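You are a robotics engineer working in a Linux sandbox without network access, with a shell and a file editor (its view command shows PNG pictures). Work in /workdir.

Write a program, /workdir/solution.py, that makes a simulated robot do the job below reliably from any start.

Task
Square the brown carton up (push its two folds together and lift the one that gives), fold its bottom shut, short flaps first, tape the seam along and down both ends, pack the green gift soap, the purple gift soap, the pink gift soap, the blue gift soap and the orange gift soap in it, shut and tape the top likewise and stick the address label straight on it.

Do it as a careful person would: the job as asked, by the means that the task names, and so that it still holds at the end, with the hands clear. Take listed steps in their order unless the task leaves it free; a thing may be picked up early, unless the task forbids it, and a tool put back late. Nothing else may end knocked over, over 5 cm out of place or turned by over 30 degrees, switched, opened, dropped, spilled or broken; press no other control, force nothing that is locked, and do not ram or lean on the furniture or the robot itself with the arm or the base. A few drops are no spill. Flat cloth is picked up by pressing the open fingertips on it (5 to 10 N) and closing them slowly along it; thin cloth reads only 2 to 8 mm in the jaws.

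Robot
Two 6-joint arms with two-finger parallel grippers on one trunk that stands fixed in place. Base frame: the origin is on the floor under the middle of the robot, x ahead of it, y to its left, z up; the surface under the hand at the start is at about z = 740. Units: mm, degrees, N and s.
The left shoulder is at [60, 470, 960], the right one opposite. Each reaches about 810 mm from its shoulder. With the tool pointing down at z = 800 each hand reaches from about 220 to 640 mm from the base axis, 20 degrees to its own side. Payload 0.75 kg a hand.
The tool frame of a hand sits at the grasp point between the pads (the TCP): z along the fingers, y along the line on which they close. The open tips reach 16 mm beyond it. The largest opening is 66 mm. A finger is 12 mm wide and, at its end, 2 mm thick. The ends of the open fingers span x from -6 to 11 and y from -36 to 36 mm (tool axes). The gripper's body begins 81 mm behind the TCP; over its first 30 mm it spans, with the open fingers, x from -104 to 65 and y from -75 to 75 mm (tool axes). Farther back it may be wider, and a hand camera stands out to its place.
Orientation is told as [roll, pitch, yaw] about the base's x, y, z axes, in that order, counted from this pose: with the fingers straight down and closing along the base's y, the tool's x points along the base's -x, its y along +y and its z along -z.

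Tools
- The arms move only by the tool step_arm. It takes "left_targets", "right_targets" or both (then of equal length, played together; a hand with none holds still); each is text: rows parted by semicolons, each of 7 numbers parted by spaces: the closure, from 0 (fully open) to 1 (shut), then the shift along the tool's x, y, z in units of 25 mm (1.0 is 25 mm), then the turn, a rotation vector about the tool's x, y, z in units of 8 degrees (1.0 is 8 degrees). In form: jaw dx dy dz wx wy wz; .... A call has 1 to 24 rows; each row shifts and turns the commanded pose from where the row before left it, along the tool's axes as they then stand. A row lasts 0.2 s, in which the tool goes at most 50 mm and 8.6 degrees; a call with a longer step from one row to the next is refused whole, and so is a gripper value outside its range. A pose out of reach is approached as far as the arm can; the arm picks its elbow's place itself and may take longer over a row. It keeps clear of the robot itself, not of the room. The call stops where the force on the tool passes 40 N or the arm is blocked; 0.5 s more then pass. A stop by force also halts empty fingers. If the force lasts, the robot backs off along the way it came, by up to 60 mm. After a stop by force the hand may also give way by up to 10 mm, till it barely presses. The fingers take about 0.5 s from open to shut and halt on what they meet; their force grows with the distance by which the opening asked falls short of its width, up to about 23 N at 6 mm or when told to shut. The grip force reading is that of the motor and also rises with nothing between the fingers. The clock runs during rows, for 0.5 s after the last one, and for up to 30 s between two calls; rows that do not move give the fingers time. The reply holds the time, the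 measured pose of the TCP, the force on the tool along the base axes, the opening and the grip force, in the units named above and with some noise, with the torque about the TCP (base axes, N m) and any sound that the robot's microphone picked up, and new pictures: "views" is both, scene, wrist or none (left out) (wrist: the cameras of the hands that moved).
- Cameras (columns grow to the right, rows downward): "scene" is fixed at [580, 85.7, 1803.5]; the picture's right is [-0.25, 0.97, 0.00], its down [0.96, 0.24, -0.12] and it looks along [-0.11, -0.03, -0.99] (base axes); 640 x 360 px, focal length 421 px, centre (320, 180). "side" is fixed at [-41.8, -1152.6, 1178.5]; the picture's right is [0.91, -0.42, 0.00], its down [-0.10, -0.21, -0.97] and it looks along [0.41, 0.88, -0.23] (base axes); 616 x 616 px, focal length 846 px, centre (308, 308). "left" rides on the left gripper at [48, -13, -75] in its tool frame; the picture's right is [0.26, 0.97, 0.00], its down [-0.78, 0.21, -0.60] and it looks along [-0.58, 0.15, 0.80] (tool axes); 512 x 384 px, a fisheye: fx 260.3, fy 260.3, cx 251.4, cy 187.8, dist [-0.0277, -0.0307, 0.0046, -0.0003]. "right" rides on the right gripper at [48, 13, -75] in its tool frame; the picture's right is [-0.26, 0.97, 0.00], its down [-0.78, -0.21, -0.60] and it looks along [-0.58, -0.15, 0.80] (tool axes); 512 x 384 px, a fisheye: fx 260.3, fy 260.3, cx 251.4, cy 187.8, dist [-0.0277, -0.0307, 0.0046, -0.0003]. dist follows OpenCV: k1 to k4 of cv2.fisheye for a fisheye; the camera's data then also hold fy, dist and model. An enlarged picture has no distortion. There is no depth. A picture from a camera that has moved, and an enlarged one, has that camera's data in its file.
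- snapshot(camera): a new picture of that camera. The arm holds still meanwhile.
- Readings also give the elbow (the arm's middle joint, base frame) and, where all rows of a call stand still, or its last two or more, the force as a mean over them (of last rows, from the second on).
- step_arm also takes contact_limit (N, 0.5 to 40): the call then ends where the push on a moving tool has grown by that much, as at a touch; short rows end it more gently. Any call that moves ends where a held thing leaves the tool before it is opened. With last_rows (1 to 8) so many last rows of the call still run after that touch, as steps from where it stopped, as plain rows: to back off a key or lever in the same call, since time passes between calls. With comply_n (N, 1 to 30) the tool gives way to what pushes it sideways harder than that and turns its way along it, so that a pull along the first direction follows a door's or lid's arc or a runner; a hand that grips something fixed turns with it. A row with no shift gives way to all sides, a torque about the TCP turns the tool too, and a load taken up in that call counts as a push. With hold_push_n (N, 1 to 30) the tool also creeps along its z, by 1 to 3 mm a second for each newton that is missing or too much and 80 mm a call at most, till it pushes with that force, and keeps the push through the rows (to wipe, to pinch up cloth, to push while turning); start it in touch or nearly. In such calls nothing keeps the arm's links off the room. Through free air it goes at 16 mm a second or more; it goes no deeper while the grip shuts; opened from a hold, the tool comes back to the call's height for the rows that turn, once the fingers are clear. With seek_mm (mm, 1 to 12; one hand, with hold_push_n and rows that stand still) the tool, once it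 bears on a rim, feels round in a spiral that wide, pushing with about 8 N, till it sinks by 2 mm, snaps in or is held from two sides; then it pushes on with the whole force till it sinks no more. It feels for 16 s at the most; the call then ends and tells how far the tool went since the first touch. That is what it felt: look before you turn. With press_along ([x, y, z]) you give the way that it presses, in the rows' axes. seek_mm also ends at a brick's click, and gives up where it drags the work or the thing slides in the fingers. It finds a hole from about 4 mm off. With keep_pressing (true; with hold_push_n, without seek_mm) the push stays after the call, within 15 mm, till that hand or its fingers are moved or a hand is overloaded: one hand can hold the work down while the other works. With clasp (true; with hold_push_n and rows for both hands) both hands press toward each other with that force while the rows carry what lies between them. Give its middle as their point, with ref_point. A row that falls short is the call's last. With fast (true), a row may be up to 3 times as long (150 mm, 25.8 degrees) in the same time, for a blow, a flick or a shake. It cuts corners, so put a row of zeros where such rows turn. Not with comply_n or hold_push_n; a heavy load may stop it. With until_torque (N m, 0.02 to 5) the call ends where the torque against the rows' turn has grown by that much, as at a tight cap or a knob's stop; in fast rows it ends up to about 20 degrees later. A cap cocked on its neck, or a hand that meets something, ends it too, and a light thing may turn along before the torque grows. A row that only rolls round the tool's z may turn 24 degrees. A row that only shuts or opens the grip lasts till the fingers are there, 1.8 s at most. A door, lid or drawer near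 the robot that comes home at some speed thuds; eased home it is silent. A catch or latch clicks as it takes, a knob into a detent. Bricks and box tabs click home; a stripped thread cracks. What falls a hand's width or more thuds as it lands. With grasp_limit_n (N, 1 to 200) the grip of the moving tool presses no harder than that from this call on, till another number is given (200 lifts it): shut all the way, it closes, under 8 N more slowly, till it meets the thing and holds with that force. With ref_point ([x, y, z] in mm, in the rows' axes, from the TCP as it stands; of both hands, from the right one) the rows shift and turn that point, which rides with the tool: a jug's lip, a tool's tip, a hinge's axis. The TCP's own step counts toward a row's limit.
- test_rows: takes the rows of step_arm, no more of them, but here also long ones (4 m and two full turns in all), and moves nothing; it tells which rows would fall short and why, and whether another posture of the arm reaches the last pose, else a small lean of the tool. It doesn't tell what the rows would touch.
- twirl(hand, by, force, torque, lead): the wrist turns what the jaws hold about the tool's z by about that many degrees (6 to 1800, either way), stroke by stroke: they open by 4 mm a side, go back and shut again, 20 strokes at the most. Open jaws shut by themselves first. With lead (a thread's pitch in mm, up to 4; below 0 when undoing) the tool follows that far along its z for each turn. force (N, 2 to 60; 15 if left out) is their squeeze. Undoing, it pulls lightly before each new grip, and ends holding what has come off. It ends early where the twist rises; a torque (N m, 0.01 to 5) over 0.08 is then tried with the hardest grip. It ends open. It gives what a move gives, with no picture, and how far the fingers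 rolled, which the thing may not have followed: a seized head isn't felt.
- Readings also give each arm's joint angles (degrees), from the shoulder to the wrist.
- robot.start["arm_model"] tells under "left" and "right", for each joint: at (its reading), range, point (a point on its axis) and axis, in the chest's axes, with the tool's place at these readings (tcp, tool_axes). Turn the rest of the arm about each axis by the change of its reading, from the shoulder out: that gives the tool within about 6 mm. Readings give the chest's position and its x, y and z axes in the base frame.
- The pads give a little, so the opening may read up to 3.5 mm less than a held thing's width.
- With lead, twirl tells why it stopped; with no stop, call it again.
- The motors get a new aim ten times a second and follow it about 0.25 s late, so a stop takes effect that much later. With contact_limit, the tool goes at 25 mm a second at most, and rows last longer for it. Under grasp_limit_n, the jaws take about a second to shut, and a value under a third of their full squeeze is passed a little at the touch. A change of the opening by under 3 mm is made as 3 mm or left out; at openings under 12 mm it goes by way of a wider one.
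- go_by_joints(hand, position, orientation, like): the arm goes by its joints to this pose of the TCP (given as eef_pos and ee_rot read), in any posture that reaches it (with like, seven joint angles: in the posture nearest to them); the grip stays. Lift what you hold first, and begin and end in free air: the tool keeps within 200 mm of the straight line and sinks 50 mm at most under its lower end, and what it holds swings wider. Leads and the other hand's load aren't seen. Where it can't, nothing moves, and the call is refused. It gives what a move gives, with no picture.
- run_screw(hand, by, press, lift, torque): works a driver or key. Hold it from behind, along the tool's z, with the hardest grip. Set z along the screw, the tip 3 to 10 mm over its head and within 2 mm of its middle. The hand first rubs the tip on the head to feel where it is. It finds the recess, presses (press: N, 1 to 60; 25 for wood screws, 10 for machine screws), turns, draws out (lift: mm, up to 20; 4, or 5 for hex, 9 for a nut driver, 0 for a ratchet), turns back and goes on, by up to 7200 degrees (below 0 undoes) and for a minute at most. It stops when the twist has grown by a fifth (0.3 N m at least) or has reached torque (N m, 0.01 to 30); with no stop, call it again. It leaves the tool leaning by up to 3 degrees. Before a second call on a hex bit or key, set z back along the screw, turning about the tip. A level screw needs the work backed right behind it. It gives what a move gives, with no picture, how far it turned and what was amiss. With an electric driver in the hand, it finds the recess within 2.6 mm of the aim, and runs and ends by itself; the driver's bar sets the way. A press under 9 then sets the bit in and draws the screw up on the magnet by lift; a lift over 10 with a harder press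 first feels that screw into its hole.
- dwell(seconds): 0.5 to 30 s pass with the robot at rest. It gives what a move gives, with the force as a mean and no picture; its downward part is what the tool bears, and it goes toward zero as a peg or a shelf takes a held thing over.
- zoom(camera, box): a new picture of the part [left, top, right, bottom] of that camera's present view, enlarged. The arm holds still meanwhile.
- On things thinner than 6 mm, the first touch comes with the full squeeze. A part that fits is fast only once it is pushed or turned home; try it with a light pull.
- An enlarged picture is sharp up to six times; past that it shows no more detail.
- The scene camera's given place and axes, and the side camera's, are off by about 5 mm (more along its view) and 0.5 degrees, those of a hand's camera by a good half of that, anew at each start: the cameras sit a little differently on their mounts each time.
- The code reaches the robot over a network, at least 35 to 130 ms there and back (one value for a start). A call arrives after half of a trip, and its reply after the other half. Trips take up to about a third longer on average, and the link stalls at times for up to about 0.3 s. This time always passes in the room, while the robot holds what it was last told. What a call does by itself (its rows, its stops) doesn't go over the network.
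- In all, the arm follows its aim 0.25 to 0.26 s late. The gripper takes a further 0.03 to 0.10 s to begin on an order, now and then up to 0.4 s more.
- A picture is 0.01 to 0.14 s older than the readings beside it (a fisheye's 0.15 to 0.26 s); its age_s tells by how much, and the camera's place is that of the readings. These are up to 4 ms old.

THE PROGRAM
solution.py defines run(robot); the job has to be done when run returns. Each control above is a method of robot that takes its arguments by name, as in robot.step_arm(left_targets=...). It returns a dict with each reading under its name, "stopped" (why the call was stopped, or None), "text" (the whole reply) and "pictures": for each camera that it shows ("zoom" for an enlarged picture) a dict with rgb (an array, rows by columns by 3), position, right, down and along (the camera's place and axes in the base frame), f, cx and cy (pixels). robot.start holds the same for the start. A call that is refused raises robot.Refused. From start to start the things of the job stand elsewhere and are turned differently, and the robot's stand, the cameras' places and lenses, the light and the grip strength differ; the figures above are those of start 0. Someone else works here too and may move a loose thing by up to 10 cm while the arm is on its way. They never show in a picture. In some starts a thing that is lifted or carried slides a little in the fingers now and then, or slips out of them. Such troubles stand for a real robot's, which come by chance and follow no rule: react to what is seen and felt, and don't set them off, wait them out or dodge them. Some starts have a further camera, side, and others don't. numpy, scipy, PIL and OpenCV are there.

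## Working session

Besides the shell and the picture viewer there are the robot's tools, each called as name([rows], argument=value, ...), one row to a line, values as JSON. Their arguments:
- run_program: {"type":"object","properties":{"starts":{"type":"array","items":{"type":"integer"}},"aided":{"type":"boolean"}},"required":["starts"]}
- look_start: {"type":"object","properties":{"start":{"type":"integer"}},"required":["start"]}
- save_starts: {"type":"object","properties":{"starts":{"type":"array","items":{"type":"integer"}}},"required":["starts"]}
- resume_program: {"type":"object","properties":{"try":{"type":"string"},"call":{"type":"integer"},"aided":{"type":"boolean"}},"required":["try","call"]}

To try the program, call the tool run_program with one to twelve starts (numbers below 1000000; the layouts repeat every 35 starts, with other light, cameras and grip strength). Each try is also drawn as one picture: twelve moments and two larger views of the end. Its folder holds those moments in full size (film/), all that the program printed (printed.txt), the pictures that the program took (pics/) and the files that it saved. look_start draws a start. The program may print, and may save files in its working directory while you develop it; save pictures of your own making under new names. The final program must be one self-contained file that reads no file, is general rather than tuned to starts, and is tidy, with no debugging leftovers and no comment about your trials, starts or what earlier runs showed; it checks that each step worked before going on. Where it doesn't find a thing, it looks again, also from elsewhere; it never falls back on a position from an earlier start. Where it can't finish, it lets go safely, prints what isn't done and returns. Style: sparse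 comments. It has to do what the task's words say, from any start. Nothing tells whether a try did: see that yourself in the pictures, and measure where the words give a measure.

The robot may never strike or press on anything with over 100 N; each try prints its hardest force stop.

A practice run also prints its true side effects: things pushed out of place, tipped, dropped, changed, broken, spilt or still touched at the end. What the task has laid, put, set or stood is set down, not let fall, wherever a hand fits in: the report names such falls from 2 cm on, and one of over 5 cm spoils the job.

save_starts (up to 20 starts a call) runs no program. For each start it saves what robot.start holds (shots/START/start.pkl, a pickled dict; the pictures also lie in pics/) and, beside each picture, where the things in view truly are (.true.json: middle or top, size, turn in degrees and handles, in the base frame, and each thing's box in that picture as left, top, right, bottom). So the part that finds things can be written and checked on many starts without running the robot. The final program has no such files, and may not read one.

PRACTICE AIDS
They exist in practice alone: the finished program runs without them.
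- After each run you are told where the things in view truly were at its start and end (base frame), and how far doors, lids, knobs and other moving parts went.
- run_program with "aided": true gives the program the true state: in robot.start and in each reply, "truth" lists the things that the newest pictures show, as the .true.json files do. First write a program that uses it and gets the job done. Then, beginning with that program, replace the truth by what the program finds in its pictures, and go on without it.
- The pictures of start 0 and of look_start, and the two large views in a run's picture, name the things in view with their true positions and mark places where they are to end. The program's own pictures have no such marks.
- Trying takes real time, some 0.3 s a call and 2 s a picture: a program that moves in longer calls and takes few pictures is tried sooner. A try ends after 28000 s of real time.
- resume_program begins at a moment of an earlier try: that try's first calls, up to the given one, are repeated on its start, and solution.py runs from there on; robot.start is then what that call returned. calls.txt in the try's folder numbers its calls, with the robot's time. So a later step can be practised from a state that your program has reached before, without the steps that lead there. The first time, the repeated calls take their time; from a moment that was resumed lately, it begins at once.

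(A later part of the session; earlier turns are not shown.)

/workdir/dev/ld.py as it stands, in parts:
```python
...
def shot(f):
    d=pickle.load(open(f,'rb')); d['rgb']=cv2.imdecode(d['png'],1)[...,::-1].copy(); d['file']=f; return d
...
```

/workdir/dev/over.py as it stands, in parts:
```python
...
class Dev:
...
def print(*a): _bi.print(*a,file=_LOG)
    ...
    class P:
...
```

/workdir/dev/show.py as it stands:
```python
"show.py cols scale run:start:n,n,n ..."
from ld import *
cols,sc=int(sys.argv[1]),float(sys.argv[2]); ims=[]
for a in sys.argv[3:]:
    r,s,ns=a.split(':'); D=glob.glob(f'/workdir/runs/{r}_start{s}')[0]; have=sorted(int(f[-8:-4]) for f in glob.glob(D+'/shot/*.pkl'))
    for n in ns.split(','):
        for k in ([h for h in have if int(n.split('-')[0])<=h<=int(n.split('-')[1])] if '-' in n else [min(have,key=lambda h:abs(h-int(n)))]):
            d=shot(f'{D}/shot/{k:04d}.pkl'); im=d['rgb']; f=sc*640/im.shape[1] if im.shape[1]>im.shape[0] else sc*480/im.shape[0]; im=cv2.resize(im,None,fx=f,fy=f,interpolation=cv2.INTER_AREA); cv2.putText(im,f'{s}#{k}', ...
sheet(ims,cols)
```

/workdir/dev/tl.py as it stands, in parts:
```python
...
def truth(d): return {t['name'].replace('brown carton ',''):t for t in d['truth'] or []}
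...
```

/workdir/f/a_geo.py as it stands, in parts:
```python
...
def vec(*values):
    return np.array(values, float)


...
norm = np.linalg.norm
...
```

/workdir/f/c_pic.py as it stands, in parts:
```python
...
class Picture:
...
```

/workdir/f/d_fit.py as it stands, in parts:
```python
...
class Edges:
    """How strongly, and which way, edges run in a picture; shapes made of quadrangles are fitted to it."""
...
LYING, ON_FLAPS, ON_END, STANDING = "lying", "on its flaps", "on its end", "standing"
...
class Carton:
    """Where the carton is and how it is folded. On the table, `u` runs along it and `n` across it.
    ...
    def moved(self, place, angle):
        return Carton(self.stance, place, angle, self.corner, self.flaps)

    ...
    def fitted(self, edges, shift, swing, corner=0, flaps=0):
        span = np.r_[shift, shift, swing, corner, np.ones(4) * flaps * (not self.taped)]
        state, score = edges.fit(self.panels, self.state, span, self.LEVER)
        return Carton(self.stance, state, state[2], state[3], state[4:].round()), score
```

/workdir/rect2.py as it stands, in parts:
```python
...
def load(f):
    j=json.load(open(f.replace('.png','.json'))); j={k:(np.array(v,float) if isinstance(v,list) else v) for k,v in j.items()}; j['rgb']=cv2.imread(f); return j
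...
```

```bash
cd /workdir && cat f/f_gun.py; ls runs/152_start195/shot | head -40; cat dev/t_look.py; cat dev/t_first.py
```

```text
# ------------------------------------------------------------------------------------ the tape gun

GUN_IN_HAND = frame(vec(cos(41.5), 0, -sin(41.5)), vec(0, -1, 0))
GUN_GRIP, ROLLER = vec(42, 0, -10), vec(231, -34, 0)        # from the middle of the handle
GUN_FACES = np.array(prism([(-60, -10.5), (69, -10.5), (69, 10.5), (-60, 10.5)], -15, 15)
                     + prism([(128 + 53 * cos(angle), 27 + 53 * sin(angle)) for angle in range(0, 360, 30)], -24, 24)
                     + [[(72, -14, -29), (240, -34, -29), (163, 43, -29), (72, 43, -29)]])
GUN_CARRY = vec(10, 0, 90, 0, 60, -60)
FIRST_END, SEAM, LAST_END = -1, 0, 1
TOUCHING, CLEAR = 12, 28


class Gun:
    """The tape gun in a hand, whose working point is the roller.

    Its long lever makes it nod in the jaws and pries them open; the camera and their gap tell how far.
    The roller has to lie flat, so the gun is brought into reach mostly by turning it in the plane that it
    rolls on. It is kept off the upright, where the hand is too stiff.
    """

    # For each face: the place that is hardest to reach; tilt, lean and swing at ease and when stretched; pushes.
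    FACES = {FIRST_END: (-10, (-51, 0, -1), (-47, 16, -4), (5, 7, 8)),
             SEAM: (-91, (-22, 1, -1), (-16, 6, -10), (5, 7, 8)),
             LAST_END: (-16, (61, 0, 2), (54, 14, 5), (6.5, 8, 9))}

    def __init__(self, arm, eye, box):
        self.arm, self.eye, self.box, self.sounds = arm, eye, box, arm.rig.sounds
        self.snug, self.angles, self.missed = arm.gap, {}, set()
        self.aside = {FIRST_END: 0, SEAM: 3, LAST_END: 3}
        self.believe(np.zeros(5))
        for face in self.FACES:
            self.choose_angles(face)

    def believe(self, state):
        """The state is the turn about the tool's y and z, how far the handle has slid out, and a level shift."""
        self.state, self.axes = state, rot_z(state[1]) @ rot_y(state[0]) @ GUN_IN_HAND
        self.arm.tip = self.axes @ (ROLLER - GUN_GRIP - UP * state[2]) + state[3:] @ self.arm.rot[:2]

    def pried(self):
        return 4.6 * max(self.arm.gap - self.snug, 0)

    def see(self, face):
        """Find the gun in the hand; tell whether it was seen well enough."""
        def shape(states):
            axes = rot @ Rotation.from_euler("yz", states[:, :2], True).as_matrix() @ GUN_IN_HAND
            grip = tcp - axes[..., 2] * states[:, 2:3] + states[:, 3:] @ np.eye(2, 3)
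            return np.einsum("sij,qkj->sqki", axes, GUN_FACES - GUN_GRIP) + grip[:, None, None]

        tcp, rot, _ = self.arm.forward(self.arm.q)
        nod, pry, slide = self.state[:3]
        pry, doubt = (pry, 2) if face else (.75 * self.pried(), self.pried() / 4 + 2)
        edges = Edges(self.eye.close_up(tcp + rot @ self.arm.tip / 4, 360), tcp)
        fits = [edges.fit(shape, vec(nod, pry, slide + more, 0, 0), vec(15, doubt, .7 * more, 4, 4), vec(2, 2, 1, 1, 1))
                for more in (0, 16)]
        state, score = fits[int(fits[1][1] > 1.3 * fits[0][1])]
        if not 15 < self.arm.gap < 30:
            raise Trouble("the gun slipped")
        if score > .22:
            self.believe(state)
        return score > .22

    def pose(self, at, tilt, lean, swing):
        u = self.box.u
        down, back = -UP * cos(tilt) - u * sin(tilt), -u * cos(tilt) + UP * sin(tilt)
        rot = rot_z(swing) @ turn(u, -lean) @ np.column_stack([down, back, np.cross(down, back)])
        return To(at, rot @ self.axes.T, 1, ZERO)

    def on(self, face, along, off=None, push=0):
        """The roller's axle `off` from a face, or as far from it as it is now."""
        box, aside = self.box, self.aside[face]
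        at, out = (box.at(face * (LONG + 2), aside, along), face * box.u) if face else (box.at(along, aside, 0), UP)
        if off is None:
            off = (self.arm.at - at) @ out
            if abs(off - TOUCHING) > 22:
                raise Trouble("the roller has missed the carton")
        return self.pose(at + out * off, *self.angles[face]).pushing(-push * out)

    def choose_angles(self, face):
        along, easy, stretched, _ = self.FACES[face]
        for angles in np.linspace(easy, stretched, 17):
            self.angles[face] = angles + vec(0, 0, abs(face) * np.clip(self.box.corner - 90, -2, 2))
            if norm(self.arm.wrist(self.on(face, along, TOUCHING))) < REACH:
                break

    def roll(self, waypoint):
        self.arm.move(waypoint, speed=25, spin=15)
        if norm(self.arm.lag) > 28:
            raise Trouble("the roller is caught")

    def persist(self, move):
        """A stretched arm's friction can pass for a collision, so a move through free air goes on more slowly."""
        for speed in (60, 25):
            with suppress(Trouble):
                return move(speed=speed)
        move(speed=12)

    def fly(self, *way):
        for waypoint in way:
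            self.persist(lambda speed: self.arm.move(waypoint, speed=speed, spin=speed / 2))
        self.arm.sync()

    def gauge(self, face):
        if face or self.arm.row.push.any():
            self.believe(np.r_[self.state[0], (face or 1) * self.pried(), self.state[2:]])

    def lift(self, face, along):
        self.fly(self.on(face, along, CLEAR)._replace(rot=None))
        self.gauge(face)
        self.fly(self.on(face, along, CLEAR))
        self.arm.rig.trim(self.arm)

    def land(self, face, along, most):
        """Once down, the roller does not slide sideways, so it is lifted to be set right.

        A first miss comes from the gun's giving way in the jaws; only a further one shows a wrong aim.
        """
        arm = self.arm
        for _ in range(3):
            self.see(face)
            if arm.row.push.any():
                miss = (arm.at - self.box.top) @ self.box.n
                if -7 < miss < 7 + max(self.aside[face], 0):
                    return
                self.aside[face] = np.clip(self.aside[face] - miss / 2, -9, 9) if face in self.missed else 0
                self.missed.add(face)
                self.lift(face, along)
                self.see(face)
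            self.choose_angles(face)
            self.lift(face, along)
            self.roll(self.on(face, along, TOUCHING))
            push = 0
            for _ in range(5):
                push = max(push, min(push + most / 3, max(most - 3, 3.5) if face and self.pried() > 4 else most))
                arm.move(self.on(face, along, push=push), To(), speed=25, spin=15)
                self.gauge(face)

    def stroke(self, face, first, last, rips):
        """Roll along a face, harder each time, until the tape has been heard to unroll that often in one piece."""
        def unrolled():
            return " ".join(self.sounds[start:]).split("snap")[0 if face == LAST_END else -1].count("rip")

        def roll_to(along):
            self.roll(self.on(face, along, push=norm(self.arm.row.push)))
            self.gauge(face)

        start = len(self.sounds)
        for count, push in enumerate(self.FACES[face][-1]):
            if count:
                self.lift(face, last)
                self.fly(self.on(face, first, CLEAR))
            self.land(face, first, push)
            roll_to((first + last) / 2)
            roll_to(last)
            for sag in (8, 15):
                if face == FIRST_END and 0 < unrolled() < rips and self.arm.at[2] < self.box.top[2]:
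                    roll_to(last + sag)
            if unrolled() >= rips:
                return True
        return False

    @property
    def cuts(self):
        return self.sounds.count("snap")

    def carry(self, *way):
        """To the first of these poses, with the gun hanging free and the wrist bent down."""
        choices = self.arm.postures(way)
        if not choices:
            raise Trouble(f"the gun cannot reach {way[0].at.round()} and on")
        self.persist(lambda speed: self.arm.glide([GUN_CARRY, choices[0][1]], 3.5 * speed))

    def bring(self):
        self.carry(self.on(SEAM, -160, 60), self.on(FIRST_END, -40, CLEAR), self.on(LAST_END, -55, CLEAR))
        self.fly(self.pose(self.box.at(-150, 0, 0), *self.angles[FIRST_END] + vec(12, 0, 0)), self.on(FIRST_END, -46, CLEAR))
        if not self.see(FIRST_END) or self.state[2] > 10:
            raise Trouble("the gun does not sit well in the jaws")

    def over_first_edge(self):
        self.fly(self.on(FIRST_END, self.arm.goal.at[2] - self.box.top[2] + 2, CLEAR - 6),
                 self.on(FIRST_END, CLEAR + 6, CLEAR - 8), self.on(SEAM, -91, CLEAR + 4))

    def over_last_edge(self):
        self.fly(self.on(SEAM, 103, CLEAR + 4))
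        self.see(SEAM)
        self.choose_angles(LAST_END)
        self.fly(self.pose(self.box.at(118, 0, CLEAR), 25, 4, 0), self.on(LAST_END, 12, CLEAR), self.on(LAST_END, -16, CLEAR))

    def cut(self):
        """Tip the blade into the tape, and take the gun off the wall."""
        arm, pressing, cuts = self.arm, self.arm.goal, self.cuts
        for tilt in (44, 39, 34):
            if self.cuts == cuts:
                self.roll(self.pose(pressing.at, tilt, *self.angles[LAST_END][1:]).pushing(pressing.push))
        arm.glide([arm.row.wanted + vec(3.5, 0, 0, 0, 0, 0)], speed=35)

    def leave(self):
        """Up by shoulder and elbow together, which a stretched arm does with the least friction."""
        arm, above = self.arm, self.box.at(0, 0, 90)
        raised = arm.row.wanted - max(above[2] - arm.at[2], 0) * vec(0, .09, .02, 0, 0, 0)
        self.persist(lambda speed: arm.glide([raised], speed))
        self.fly(self.pose(above, 0, 5, 0))


0007.pkl
0010.pkl
0015.pkl
0018.pkl
0021.pkl
0026.pkl
0029.pkl
0034.pkl
0037.pkl
0040.pkl
0042.pkl
0043.pkl
0044.pkl
0045.pkl
0050.pkl
0057.pkl
0058.pkl
0059.pkl
0060.pkl
0063.pkl
0070.pkl
0071.pkl
0072.pkl
0073.pkl
0076.pkl
0083.pkl
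0084.pkl
0085.pkl
0086.pkl
0089.pkl
from tl import *
for d,p,e,fr in looks(sys.argv[1]):
    if 'pack' in d['tag'] or e.corner<5 or e.flaps.min()<85: continue
    E=Edges(p,e.middle); near,s=e.fitted(E,20,10,**fr); far,r=e.fitted(E,130,35); m=tmid(truth(d))
    g=p.rgb.max(axis=2); ref=np.median(p.colours(grid(e.top,e.angle,60,100,5)).max(axis=2)); dark=cv2.dilate((g<.42*ref).astype(np.uint8),np.ones((int(10*E.scale)|1,)*2))
    E.field=E.field*(1-dark)[...,None]; n2,s2=e.fitted(E,12,5,**fr)
    print(d['name'],e.stance[:8],'%.2f %.2f'%(s,r),(far.top-near.top)[:2].round(),'' if m is None else (m-near.middle)[:2].round(),'masked %.2f'%s2,'' if m is None else (m-n2.middle)[:2].round(),round(n2.angle-near.angle,1))
import re,sys,glob,numpy as np
rows=[]
face=sys.argv[1]
for D in sorted(sum((glob.glob(f'/workdir/runs/{r}_start*') for r in sys.argv[2:]),[])):
    out=None
    try: L=open(D+'/log.txt').readlines()
    except: continue
    for l in L:
        if 'FORCE' in l: continue
        m=re.search(r' look (......) \[(.*?)\]',l)
        if m: st='B' if 'on its' in l else 'T'; s=[float(v) for v in m[2].split()]; d=np.hypot(s[0]-60,s[1]+470)
        m=re.match(r'#\d+ gap \S+ N (\S+)',l)
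        if m: N=float(m[1])
        if (face=='-1' and 'end take_gun' in l) or (face=='1' and 'stroke (0, 30' in l): out=''; continue
        if out is None: continue
        if 'heard' in l: out+=' '+''.join(w[0] for w in l.split('heard:')[1].replace(',',' ').split())
        m=re.search(r'true \[([^\]]*)\]',l)
        if m and ' F0' not in l:
            B=[int(float(v)) for v in m[1].split()]; t=l.split('tls')[1].split()
            out+=' [%d,%d %s]'%(B[2],B[1],','.join(t))
        if 'stroke' in l or 'TROUBLE' in l:
            rows.append((d,D.split('/')[-1].replace('_start',' '),st,N,out+(' !' if 'TROU' in l or 'False' in l else ''))); out=None
for r in sorted(rows):
    if r[0]>545 or r[4].count('[')>2 or '!' in r[4]: print('%.0f %s %s N%.0f%s'%r)
print(len(rows))
```

```bash
cd /workdir/dev && python3 show.py 2 0.8 152:195:42,44,45,50 && cat tl.py
```

```text
"offline test of the carton fits on saved look pictures"
from ld import *
import os,time
G=code('a_geo.py','b_arm.py','c_pic.py','d_fit.py','e_see.py'); globals().update(G)
def truth(d): return {t['name'].replace('brown carton ',''):t for t in d['truth'] or []}
def tmid(T):
    for a,b in (('brown carton','back wall'),('left wall','right wall')):
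        if a in T and b in T: return (vec(*T[a]['centre'])+T[b]['centre'])/2
def looks(pat):
    for f in sorted(glob.glob(f'/workdir/runs/{pat}/shot/*.pkl')):
        d=pickle.load(open(f,'rb'))
        if isinstance(d.get('meta'),dict) and 'stance' in d['meta']:
            d=shot(f); m=d['meta']; s=m['state']; d['name']=f.split('/')[3][:3]+':'+f.split('start')[1].split('/')[0]+':'+f[-7:-4]
            yield d,Picture(d,m['error']),Carton(m['stance'],s,s[2],s[3],s[4:]),m['freedom']
if __name__=='__main__':
    for n in (309,313):
        T=truth(shot(f'/workdir/runs/107_start5/shot/{n:04d}.pkl')); print(n,{k[:5]:(v['centre'],v['yaw']) for k,v in T.items() if 'gift' in k})
    for d,p,e,fr in looks('107*'):
        if 'pack' in d['tag'] or e.corner<5: continue
        E=Edges(p,e.middle); near,s=e.fitted(E,20,10,**fr); far,r=e.fitted(E,130,35); m=tmid(truth(d))
        print(d['name'],e.stance[:8],e.flaps.round(),'%.2f %.2f'%(s,r),(far.top-near.top)[:2].round(),'' if m is None else (m-near.middle)[:2].round())
```

View /workdir/v/a.png

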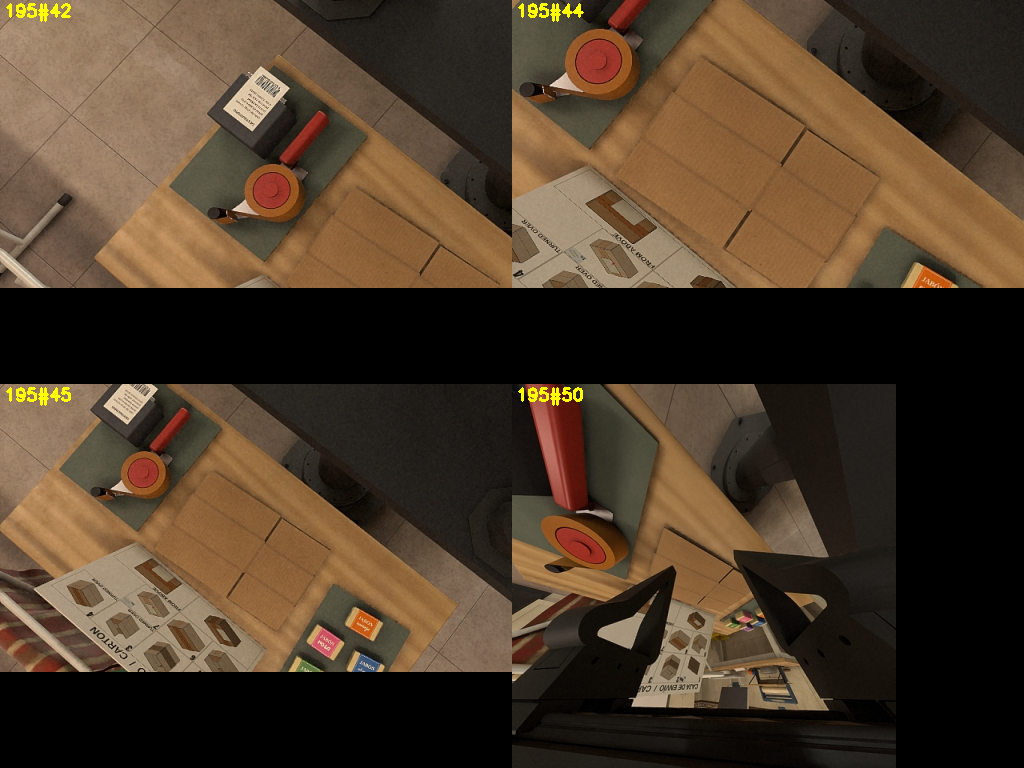

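```bash
cd /workdir/dev && cat ld.py && cat > t195.py <<'E'
from tl import *
for n in (44,45,50):
    d=shot(f'/workdir/runs/152_start195/shot/{n:04d}.pkl'); m=d['meta']
    print(n,d['position'],m, {k:(v['centre'],v['yaw']) for k,v in truth(d).items() if k in('brown carton','back wall')})
    if not isinstance(m,dict): continue
    s=m['state']; p=Picture(d,m['error']); e=Carton(m['stance'],s,s[2],s[3],s[4:])
    E=Edges(p,e.middle)
    far,r=e.fitted(E,130,35); print(far.state.round(1),r, far.fitted(E,8,4)[1])
    t=Carton(LYING,(477,73),5,2); c,r=t.fitted(E,20,10); print(c.state.round(1),r)
E
python3 t195.py; sed -n 40,52p ../runs/152_start195/calls.txt | cut -c1-200
```

```text
import sys,glob,pickle,numpy as np,cv2
def code(*names):
    G={}
    exec(compile(''.join(open('/workdir/f/'+n).read() for n in names),'sol','exec'),G); return G
def shot(f):
    d=pickle.load(open(f,'rb')); d['rgb']=cv2.imdecode(d['png'],1)[...,::-1].copy(); d['file']=f; return d
def sheet(ims,cols,out='/workdir/v/a.png'):
    h=max(i.shape[0] for i in ims); w=max(i.shape[1] for i in ims); ims=[cv2.copyMakeBorder(i,0,h-i.shape[0],0,w-i.shape[1],0) for i in ims]
    while len(ims)%cols: ims.append(ims[0]*0)
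    cv2.imwrite(out,np.vstack([np.hstack(ims[i:i+cols]) for i in range(0,len(ims),cols)])[...,::-1])
np.set_printoptions(precision=1,suppress=True,linewidth=170)
def old(run,n):
    import json
    f=f'/workdir/runs/{run}_start20/pics/{n:03d}_zoom'; d=json.load(open(f+'.json')); d['rgb']=cv2.imread(f+'.png')[...,::-1].copy(); return d
def draw(G,pic,quads,im=None,col=(0,255,255),txt=None):
    im=pic.rgb.copy() if im is None else im; E=G['Edges'].__new__(G['Edges']); E.picture=pic
    a,b,t=E.visible(quads); c=quads.reshape(-1,3)
    for p in pic.pixel(c[a]+(c[b]-c[a])*t): cv2.circle(im,(int(round(p[0])),int(round(p[1]))),1,col,-1)
    if txt: cv2.putText(im,txt,(102,16),0,.55,(255,255,0),2)
    return im
def overviews():
    import json
    O={}
    for s in (30,5,13,22):
        f=f'/workdir/runs/104_start{s}/pics/'; n=sorted(glob.glob(f+'*scene.png'))[1][:-4]; d=json.load(open(n+'.json')); d['rgb']=cv2.imread(n+'.png')[...,::-1].copy(); O[s]=d
    for r in sorted(glob.glob('/workdir/runs/1*_start*')):
        for f in sorted(glob.glob(r+'/shot/000*.pkl')):
            d=shot(f)
            if d['camera']=='scene' and d['f']<500: O[int(r.split('start')[1])]=d; break
    return O
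import pathlib; pathlib.Path('/workdir/v/a.png').unlink(missing_ok=True)
44 [ 481.9  164.9 1856.4] {'stance': 'lying', 'state': array([420. ,  68.5,   0. ,   2. ,   0. ,   0. ,   0. ,   0. ]), 'freedom': {}, 'error': array([ -4.9,  -3.2, -13.6,   0. ,   0.1,  -0.1])} {}
[474.9  74.8   5.5   2.    0.    0.    0.    0. ] 0.27543768 0.27543795
[474.9  74.8   5.5   2.    0.    0.    0.    0. ] 0.27545956
45 [ 481.9  164.9 1856.4] {'stance': 'lying', 'state': array([420. ,  68.5,   0. ,   2. ,   0. ,   0. ,   0. ,   0. ]), 'freedom': {}, 'error': array([ -4.9,  -3.2, -13.6,   0. ,   0.1,  -0.1])} {}
[475.1  74.5   5.5   2.    0.    0.    0.    0. ] 0.27242783 0.27237517
[475.1  74.5   5.5   2.    0.    0.    0.    0. ] 0.27249035
40 75.1 s zoom
41 80.7 s step_arm
42 80.8 s zoom
43 81.1 s zoom
44 82.1 s zoom
45 84.7 s zoom
46 88.9 s step_arm
47 90.3 s go_by_joints
48 93.5 s step_arm
49 94.3 s step_arm
50 94.4 s zoom
51 99.5 s step_arm
52 103.0 s step_armTraceback (most recent call last):
  File "/workdir/dev/t195.py", line 4, in <module>
    print(n,d['position'],m, {k:(v['centre'],v['yaw']) for k,v in truth(d).items() if k in('brown carton','back wall')})
                                             ~^^^^^^^
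KeyError: 'yaw'
```

```bash
cd /workdir && cat f/b_arm.py
```

```text
# -------------------------------------------------------------------------------------------- arms

JOINT_RANGE = np.array([[-175, 175], [-104, 70], [2, 178], [-175, 175], [-105, 126], [-175, 175]], float)
STIFFNESS = vec(77, 477, 409, 18, 67, 19)           # N m / rad
SAG = vec(0, .11, .1, .6, .35, 0)                   # degrees / N m
STICTION = vec(.13, .29, .2, .18, .24, .13)         # degrees
STICTION_LOADED = vec(0, .055, .045, 0, 0, 0)       # degrees / N m
UPPER_ARM, FOREARM, HAND = vec(60, 0, 300), 300, 199.7
REACH = 558                                         # shoulder to wrist; farther out the joints bind
TIP = vec(0, 0, 16)
HAND_OUTLINE = np.array([(x, side * y, z) for side in (-1, 1) for x, y, z in (
    (0, 36, 16), (25, 75, -73), (-25, 75, -73), (25, 75, -98), (-25, 75, -98), (65, 25, -70),
    (-110, 25, -96), (-110, 25, -138), (-45, 35, -200), *((36, 35, -back) for back in range(125, 201, 15)))], float)
CLUTTER_TOP = 850


class Row(NamedTuple):
    """Joint angles that are wanted, and those that must be ordered to get them from soft joints."""
    wanted: np.ndarray
    ordered: np.ndarray
    jaw: float
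    push: np.ndarray
    slack: np.ndarray


def margin(q):
    return np.minimum(q - JOINT_RANGE[:, 0], JOINT_RANGE[:, 1] - q).min()


class Arm:
    def __init__(self, rig, name):
        self.rig, self.name = rig, name
        self.side = 1 if name == "right" else -1
        self.shoulder = vec(60, -470 * self.side, 960)
        self.zero = np.zeros(6)     # how far the joints truly stand from their readings
        self.bias = np.zeros(6)
        self.busy = False
        self.empty()
        self.read(rig.robot.start)
        self.rest(0)

    def empty(self):
        self.tip, self.load, self.held = TIP, 0, np.zeros((0, 3))

    def pose(self, q):
        tcp, rot, _ = self.forward(q)
        return To(tcp + rot @ self.tip, rot, self.row.jaw, self.row.push)

    @property
    def at(self):
        return self.pose(self.q).at

    @property
    def rot(self):
        return self.pose(self.q).rot

    @property
    def goal(self):
        return self.pose(self.row.wanted)

    @property
    def lag(self):
        return self.goal.at - self.at

    def read(self, reply):
        rot = Rotation.from_euler("xyz", reply[self.name + "_ee_rot"], True).as_matrix() @ FINGERS_DOWN
        self.gap, self.force = reply[self.name + "_finger_gap"], reply[self.name + "_force"]
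        self.q = np.delete(vec(*reply[self.name + "_joint angles"]), 2)
        for q in self.inverse(To(reply[self.name + "_eef_pos"] + rot @ self.tip, rot)):
            finer = wrap(q + self.zero)
            if abs(finer[4]) > 8 and np.abs(finer - self.q).max() < 5:
                self.q = finer

    def rest(self, jaw):
        self.row, self.synced = Row(self.q, self.q, jaw, ZERO, np.zeros(6)), False

    def forward(self, q):
        """The TCP, the tool's axes, and a point and an axis for each joint."""
        s, q = self.side, q + self.zero
        waist = rot_z(s * q[0])
        forearm = waist @ rot_y(q[1] + q[2])
        rolled = forearm @ rot_z(s * q[3])
        rot = rolled @ rot_y(q[4]) @ rot_z(s * q[5])
        shoulder = self.shoulder
        elbow = shoulder + waist @ rot_y(q[1]) @ UPPER_ARM
        wrist = elbow + FOREARM * forearm[:, 2]
        points = np.array([shoulder, shoulder, elbow, wrist, wrist, wrist])
        axes = np.array([s * UP, waist[:, 1], waist[:, 1], s * forearm[:, 2], rolled[:, 1], s * rot[:, 2]])
        return wrist + HAND * rot[:, 2], rot, (points, axes)

    def wrist(self, pose):
        return pose.at - pose.rot @ (self.tip + HAND * UP) - self.shoulder

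    def eased(self, pose):
        """The pose, with the hand leant back about its working point as far as the arm's reach asks."""
        wrist, point = self.wrist(pose), pose.at - self.shoulder
        if norm(wrist) <= REACH:
            return pose
        hand, distance = norm(point - wrist), norm(point)
        lean = (acos(unit(point - wrist) @ unit(point))
                - acos((hand ** 2 + distance ** 2 - REACH ** 2) / (2 * hand * distance)))
        return pose._replace(rot=turn(unit(np.cross(wrist, point)), -min(lean, 35)) @ pose.rot)

    def inverse(self, pose):
        """The joint angles for a pose, with the wrist bent either way."""
        wrist, upper, crank = self.wrist(pose), norm(UPPER_ARM), atan(UPPER_ARM[0], UPPER_ARM[2])
        span = norm(wrist)
        if span > upper + FOREARM - 1:
            return []
        waist = bearing(wrist)
        lean = acos(wrist[2] / span) - acos((upper ** 2 + span ** 2 - FOREARM ** 2) / (2 * upper * span))
        bend = acos((span ** 2 - upper ** 2 - FOREARM ** 2) / (2 * upper * FOREARM))
        w = (rot_z(waist) @ rot_y(lean + bend)).T @ pose.rot
        return [wrap(vec(self.side * waist, lean - crank, bend + crank, self.side * atan(s * w[1, 2], s * w[0, 2]),
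                         s * acos(w[2, 2]), self.side * atan(s * w[2, 1], -s * w[2, 0])) - self.zero) for s in (1, -1)]

    def track(self, poses, q):
        """Joint angles along poses, going on from q without regard to the joints' ranges."""
        path = []
        for pose in poses:
            steps = [wrap(other - q) for other in self.inverse(self.eased(pose))]
            if not steps:
                raise Trouble(f"the {self.name} hand cannot reach {pose.at.round()}")
            q = q + min(steps, key=lambda step: np.abs(step).max())
            path.append(q)

    def postures(self, poses):
        """For each way to bend the wrist: its least margin along poses, and its angles at the first."""
        poses = [pose.pushing(ZERO) for pose in poses]
        fine = poses[:1] + [a.toward(b, t) for a, b in zip(poses, poses[1:]) for t in (.25, .5, .75, 1)]
        if any(not self.inverse(self.eased(pose)) for pose in fine):
            return []
        paths = [self.track(fine, q) for q in self.inverse(self.eased(poses[0]))]
        return [(min(min(margin(q), 2 * abs(q[4])) for q in path), path[0]) for path in paths]

    def jacobian(self, q):
        tcp, rot, (points, axes) = self.forward(q)
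        return np.cross(axes, tcp + rot @ self.tip - points).T / 1000

    def gravity(self, q):
        tcp, rot, (points, axes) = self.forward(q)
        shoulder, elbow, wrist = points[1:4]
        masses = ((1, .8, shoulder + .8 * (elbow - shoulder)), (2, 1.1, (elbow + wrist) / 2),
                  (5, 1.1, wrist + 90 * rot[:, 2]), (5, self.load, tcp + 60 * rot[:, 2]))
        return sum(9.81e-3 * kg * np.cross(centre - points, axes)[:, 2] * (np.arange(6) <= last)
                   for last, kg, centre in masses)

    def rows(self, steps):
        """Turn (angles, jaw, push) steps into rows that make up for sag, friction and the push."""
        last, rows = self.row, []
        for q, jaw, push in steps:
            if margin(q) < -8 or np.abs(q - last.wanted).max() > 60:
                raise Trouble(f"the {self.name} wrist cannot turn that way")
            q = np.clip(q, *JOINT_RANGE.T)
            slack, weight = np.clip(last.slack + (q - last.wanted) / .04, -1, 1), self.gravity(q)
            ordered = (q + self.bias - SAG * weight + (STICTION + STICTION_LOADED * np.abs(weight)) * slack
                       + np.degrees(self.jacobian(q).T @ push / STIFFNESS))
            count = self.count(last.ordered, ordered, 48, 8.4)
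            rows += [Row(q, part, jaw, push, slack) for part in np.linspace(last.ordered, ordered, count + 1)[1:]]
            last = rows[-1]
        return rows

    def count(self, first, last, shift, angle):
        """How many rows a move by the joints needs to keep each within a shift and a turn."""
        parts = 1 + int(np.abs(last - first).max() / 10)
        poses = [self.forward(q - self.zero) for q in np.linspace(first, last, parts + 1)]
        return 1 + int(parts * max(max(norm(b[0] - a[0]) / shift, norm(turn_between(a[1], b[1])) / angle)
                                   for a, b in zip(poses, poses[1:])))

    def spell(self, rows):
        poses = [self.forward(row.ordered - self.zero) for row in [self.row] + rows]
        return ";".join(" ".join(f"{value:.5f}" for value in (
            row.jaw, *a[1].T @ (b[0] - a[0]) / 25, *turn_between(a[1], b[1]) / 8))
            for row, a, b in zip(rows, poses, poses[1:]))

    def sweep(self, postures, speed):
        steps, last = [], self.row.wanted
        for q in postures:
            count = max(self.count(last, q, speed * .2, 7.8), int(np.abs(q - last).max() / 14) + 1)
            steps += [(part, self.row.jaw, ZERO) for part in np.linspace(last, q, count + 1)[1:]]
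            last = q
        return steps

    def jump(self, wanted, ordered):
        tcp, rot, _ = self.forward(ordered - self.zero)
        self.rig.call("go_by_joints", hand=self.name, position=tcp.tolist(),
                      orientation=Rotation.from_matrix(rot @ FINGERS_DOWN).as_euler("xyz", True).tolist(),
                      like=np.insert(ordered, 2, 0).tolist())
        self.row, self.synced = self.row._replace(wanted=wanted, ordered=ordered), True

    def sync(self):
        """After a stop the robot's aim is only roughly known, and rows count from it."""
        if not self.synced:
            self.jump(self.row.wanted, self.row.ordered)

    def outline(self, q):
        tcp, rot, _ = self.forward(q)
        return tcp + np.vstack([HAND_OUTLINE, self.held]) @ rot.T

    def first_allowed(self, poses):
        """The first of some near poses that the robot does not find too close to its own deck."""
        for pose in map(self.goal.then, poses):
            row = self.rows([(self.track([pose], self.row.wanted)[0], pose.jaw, pose.push)])[-1]
            if "fall short" not in self.rig.call("test_rows", **{self.name + "_targets": self.spell([row])})["text"]:
                break
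        return pose

    def is_free(self, q):
        points = self.outline(q)
        other = self.rig.left if self is self.rig.right else self.rig.right
        elbow, wrist = other.forward(other.q)[2][0][2:4]
        links = np.vstack([np.linspace(elbow, wrist, 5), other.outline(other.q)])
        return (points[:, 2] > self.rig.floor(points)).all() and norm(points[:, None] - links, axis=2).min() > 55

    def route(self, goal):
        """Postures that lead to `goal`, raised at the shoulder just enough to pass over everything."""
        for lifts in sorted(product(range(0, 73, 8), repeat=2), key=lambda pair: sum(pair) + max(pair) / 2):
            vias = [np.maximum(q - vec(0, lift, 0, 0, 0, 0), np.minimum(q, JOINT_RANGE[:, 0] + 25))
                    for q, lift in zip((self.row.wanted, goal), lifts)]
            if all(map(self.is_free, vias)) and all(map(self.is_free, np.linspace(*vias, 30))):
                return vias + [goal]
        raise Trouble(f"the {self.name} arm has no free way")

    def glide(self, postures, speed=220):
        """Go through postures by the joints. Rows cannot pass a straight wrist, so that is jumped over."""
        self.bias, pending, last = np.zeros(6), [], self.row.wanted
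        self.sync()
        for q in postures:
            if last[4] * q[4] < 0:
                before, after = (last + (q - last) * np.clip((abs(last[4]) + d) / abs(q - last)[4], 0, 1)
                                 for d in (-14, 14))
                self.rig.play({self: self.sweep(pending + [before], speed)})
                self.jump(after, after)
                pending = []
            pending.append(q)
            last = q
        self.rig.play({self: self.sweep(pending, speed)})

    def posture(self, *poses):
        """The joint angles for the first pose that serve the later ones best."""
        choices = [(least, q) for least, q in self.postures(poses) if least > 0]
        if not choices:
            raise Trouble(f"the {self.name} hand cannot reach {poses[0].at.round()} and on")
        return max(choices, key=lambda c: min(c[0], 25) - np.abs(c[1] - self.q).max() / 50 + 4 * (c[1][4] > 0))[1]

    def travel(self, *poses):
        if poses[0].jaw is not None:
            self.row = self.row._replace(jaw=poses[0].jaw)
        self.glide(self.route(self.posture(*poses)))

    def approach(self, start, *later, back=UP * 70):
        self.travel(start.by(back), start, *later)
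        self.go(start)

    def move(self, *way, **options):
        self.rig.move({self: way}, **options)

    def shift(self, *shifts, **options):
        start = self.goal.at
        self.move(*(To(start + total, push=ZERO) for total in np.cumsum(shifts, axis=0)), **options)

    def go(self, *way, **options):
        self.move(*way, **options)
        self.rig.trim(self)

    def grip(self, jaw, rows=3, **options):
        self.rig.play({self: [(self.row.wanted, jaw, self.row.push)] * rows}, **options)

    def lower(self, goal):
        """Go down in short moves, so that what is in the way is noticed before it is pressed hard."""
        start = self.goal
        for part in np.linspace(0, 1, int(norm(goal.at - start.at) / 8) + 2)[1:]:
            height = self.at[2]
            self.move(start.toward(start.then(goal), part), speed=25)
            if self.lag[2] < -4.5 and height - self.at[2] < 3:
                raise Trouble(f"something is in the {self.name} hand's way")

    def feel(self, reach, step=1.5):
        """Creep down until more than the joints' friction holds the hand back; give the height at which it rests."""
        start, forces = self.goal.at, []
        for depth in np.arange(step, reach + 2 * step, step):
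            self.move(To(start - UP * depth), speed=20)
            if len(forces) > 2 and self.force[2] > 1.2 * np.median(forces) + 4:
                return self.at[2]
            forces.append(self.force[2])
        raise Trouble(f"the {self.name} hand felt nothing")

    def press(self, force):
        """Bear on what the hand touches, with every joint's friction taken up the way that it pushes."""
        self.row = self.row._replace(wanted=self.q, slack=np.clip(self.jacobian(self.q).T @ force / .3, -1, 1))
        self.move(To(push=force), To())

    def hold_down(self, pose, force):
        for part in (.6, .8, 1):
            self.move(pose.pushing(-force * part * UP), speed=30)
            if self.force[2] > 26:
                break

    def dab(self, pose):
        self.move(pose.by(UP * 10), pose.pushing(-7 * UP), To(), pose.by(UP * 10).pushing(ZERO), speed=50)

    def relax(self):
        self.row = self.row._replace(slack=-self.row.slack)
        self.move(To(push=ZERO), To())

    def let_go(self):
        """Set down what is still held, except the sticky label, and draw back."""
        with suppress(Trouble):
            if self.row.push.any():
                self.relax()
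            if self.load:
                self.grip(1)
            if self.load and self.gap > 1:
                self.feel(self.at[2] - TABLE, 4)
        self.tip, self.load, self.busy = TIP, 0, False
        with suppress(Trouble):
            if self.gap > 1 and not len(self.held):
                self.grip(max(.75 - self.gap / 66, 0), grasp_limit_n=200)
            if self.at[2] < 1000:
                self.shift(-40 * self.rot[:, 2], UP * 80)


class Rig:
    """Both arms, and the room that they have to keep clear of."""

    def __init__(self, robot):
        self.robot, self.sounds = robot, []
        self.left, self.right = self.arms = Arm(self, "left"), Arm(self, "right")
        self.card, self.carton = Thing(vec(540, 0, TABLE), 0), None

    def floor(self, points):
        """How high a travelling hand must stay over these places."""
        floor = np.clip(TABLE + 1.6 * (self.card.ahead(points) + 40), CLUTTER_TOP, 1040)
        if self.carton is not None:
            floor = np.maximum(floor, self.carton.roof(points))
        return floor

    def call(self, tool, **options):
        try:
            reply = getattr(self.robot, tool)(**options)
        except self.robot.Refused as refusal:
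            raise Trouble(f"{tool} was refused: {refusal}") from None
        for line in reply["text"].splitlines():
            if line.startswith("heard:"):
                self.sounds += line[6:].replace(",", " ").split()
        for arm in self.arms if "left_eef_pos" in reply else ():
            arm.read(reply)
            if reply["stopped"]:
                arm.rest(arm.row.jaw)
        if reply["stopped"]:
            raise Trouble(reply["stopped"])
        return reply

    def play(self, paths, **options):
        """A row that falls short ends its call for both hands, so the rows after it are sent again."""
        paths = {arm: arm.rows(steps) for arm, steps in paths.items()}
        done, count = 0, max(map(len, paths.values()))
        while done < count:
            parts = {arm: (rows + rows[-1:] * count)[done:min(done + 24, count)] for arm, rows in paths.items()}
            targets = {arm.name + "_targets": arm.spell(rows) for arm, rows in parts.items()}
            for arm, rows in parts.items():
                arm.row = rows[-1]
            short = re.search(r"the arm can: row (\d+)", self.call("step_arm", views="none", **targets, **options)["text"])
            done += int(short[1]) if short else 24
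            for arm, rows in parts.items() if short else ():
                arm.row, arm.synced = rows[int(short[1]) - 1], False

    def move(self, ways, speed=100, spin=38, **options):
        """Take the hands through their waypoints on straight lines, in step with each other."""
        now, poses = {arm: arm.goal for arm in ways}, {arm: [] for arm in ways}
        for stage in zip_longest(*ways.values(), fillvalue=To()):
            legs = {arm: (now[arm], now[arm].then(way)) for arm, way in zip(ways, stage)}
            count = int(np.ceil(max(max(5 * norm(b.at - a.at) / speed, 5 * norm(turn_between(a.rot, b.rot)) / spin,
                                        norm(b.push - a.push) / 3, 1) for a, b in legs.values())))
            for arm, (start, end) in legs.items():
                poses[arm] += [start.toward(end, (i + 1) / count) for i in range(count)]
                now[arm] = end
        self.play({arm: [(q, pose.jaw, pose.push) for q, pose in zip(arm.track(path, arm.row.wanted), path)]
                   for arm, path in poses.items()}, **options)

    def trim(self, *arms):
        """Work off what is left of the hands' lag in free air."""
        for _ in range(2):
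            arms = [arm for arm in arms if norm(arm.lag) > 1]
            for arm in arms:
                error, slack = arm.row.wanted - arm.q, arm.row.slack
                off = np.abs(error) > .05
                arm.bias = np.clip(arm.bias + .7 * error * off * (np.abs(slack) > .99), -.35, .35)
                arm.row = arm.row._replace(slack=np.where(off, np.sign(error), slack))
            if arms:
                self.move({arm: [To()] * 2 for arm in arms})

    def follow(self, ways, tolerance=5, tries=3, most=12):
        """Like move, against a resistance: the push grows with the lag, up to `most` each way."""
        for stage in zip(*ways.values()):
            for _ in range(tries):
                steps = {}
                for arm, way in zip(ways, stage):
                    jacobian = arm.jacobian(arm.q)
                    give, axes = np.linalg.eigh(1000 * (jacobian / STIFFNESS) @ jacobian.T)
                    push = axes.T @ arm.row.push + .7 * np.minimum(1 / give, 1.2) * (axes.T @ arm.lag)
                    steps[arm] = [way.pushing(axes @ np.clip(push, -most, most))]
                self.move(steps, speed=60)
                if all(norm(arm.lag) < tolerance for arm in ways):
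                    break

    def wait(self, seconds):
        self.call("dwell", seconds=seconds)

    def tuck(self, *arms):
        """Fold arms away, out of the scene camera's sight and each other's way."""
        routes = {}
        for arm in arms or [arm for arm in self.arms if not arm.busy]:
            goal = np.r_[-50, -45, 122, arm.row.wanted[3:]]
            if np.abs(goal - arm.row.wanted).max() > 1:
                arm.sync()
                arm.bias, routes[arm] = np.zeros(6), arm.sweep(arm.route(goal), speed=235)
        if routes:
            self.play(routes)
```

```bash
cd /workdir/dev && cat > t195.py <<'E'
from tl import *
from multiprocessing import Pool
d=shot(f'/workdir/runs/152_start195/shot/0050.pkl'); print(d['position'],d['along'],d['f'],d['rgb'].shape,d['camera'])
def one(D):
    for f in sorted(glob.glob(D+'/shot/00[3-9]*.pkl')):
        d=pickle.load(open(f,'rb'))
        m=d.get('meta')
        if isinstance(m,dict) and 'stance' in m and m['stance']=='lying':
            d=shot(f); s=m['state']; p=Picture(d,m['error']); e=Carton(m['stance'],s,s[2],s[3],s[4:])
            E=Edges(p,e.middle); far,r=e.fitted(E,130,35); c,r=far.fitted(E,8,4)
            fp=max(c.moved(c.top+o,c.angle+a).fitted(E,25,12)[1] for o in (vec(50,0,0),vec(-50,0,0),vec(0,60,0),vec(0,-60,0),vec(50,60,0),vec(-50,-60,0)) for a in (0,))
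            fp2=max(c.moved(c.top+o,c.angle+a).fitted(E,100,12)[1] for o in (vec(0,0,0),) for a in (-25,25))
            return (r,fp,fp2,D.split('/')[-1],round(norm(c.top-e.top)))
seen={}
for D in sorted(glob.glob('/workdir/runs/1[1-5]*_start*')):
    if glob.glob(D+'/shot/004*.pkl'): seen[D.split('start')[1]]=D
with Pool(8) as P: R=[r for r in P.map(one,list(seen.values())) if r]
for r in sorted(R)[:14]: print('%.2f %.2f %.2f %s %d'%r)
print(len(R),max(r[1] for r in R),max(r[2] for r in R))
E
nproc; time python3 t195.py
```

```text
2
[ 288.3 -151.6  985.1] [ 0.5  0.4 -0.8] 119.4 (512, 512, 3) right
0.28 0.18 0.06 152_start195 55
0.30 0.18 0.06 152_start193 78
0.31 0.19 0.06 134_start106 84
0.32 0.19 0.07 133_start126 8
0.32 0.19 0.08 152_start192 63
0.33 0.20 0.10 133_start119 58
0.33 0.20 0.20 130_start59 63
0.33 0.21 0.07 126_start35 72
0.34 0.21 0.10 152_start189 60
0.34 0.24 0.09 143_start143 24
0.34 0.19 0.10 134_start118 15
0.34 0.20 0.20 152_start216 34
0.35 0.21 0.19 142_start173 52
0.35 0.19 0.18 124_start66 16
109 0.3873 0.2422501
real	5m21.875s
user	9m36.829s
sys	0m51.999s
```

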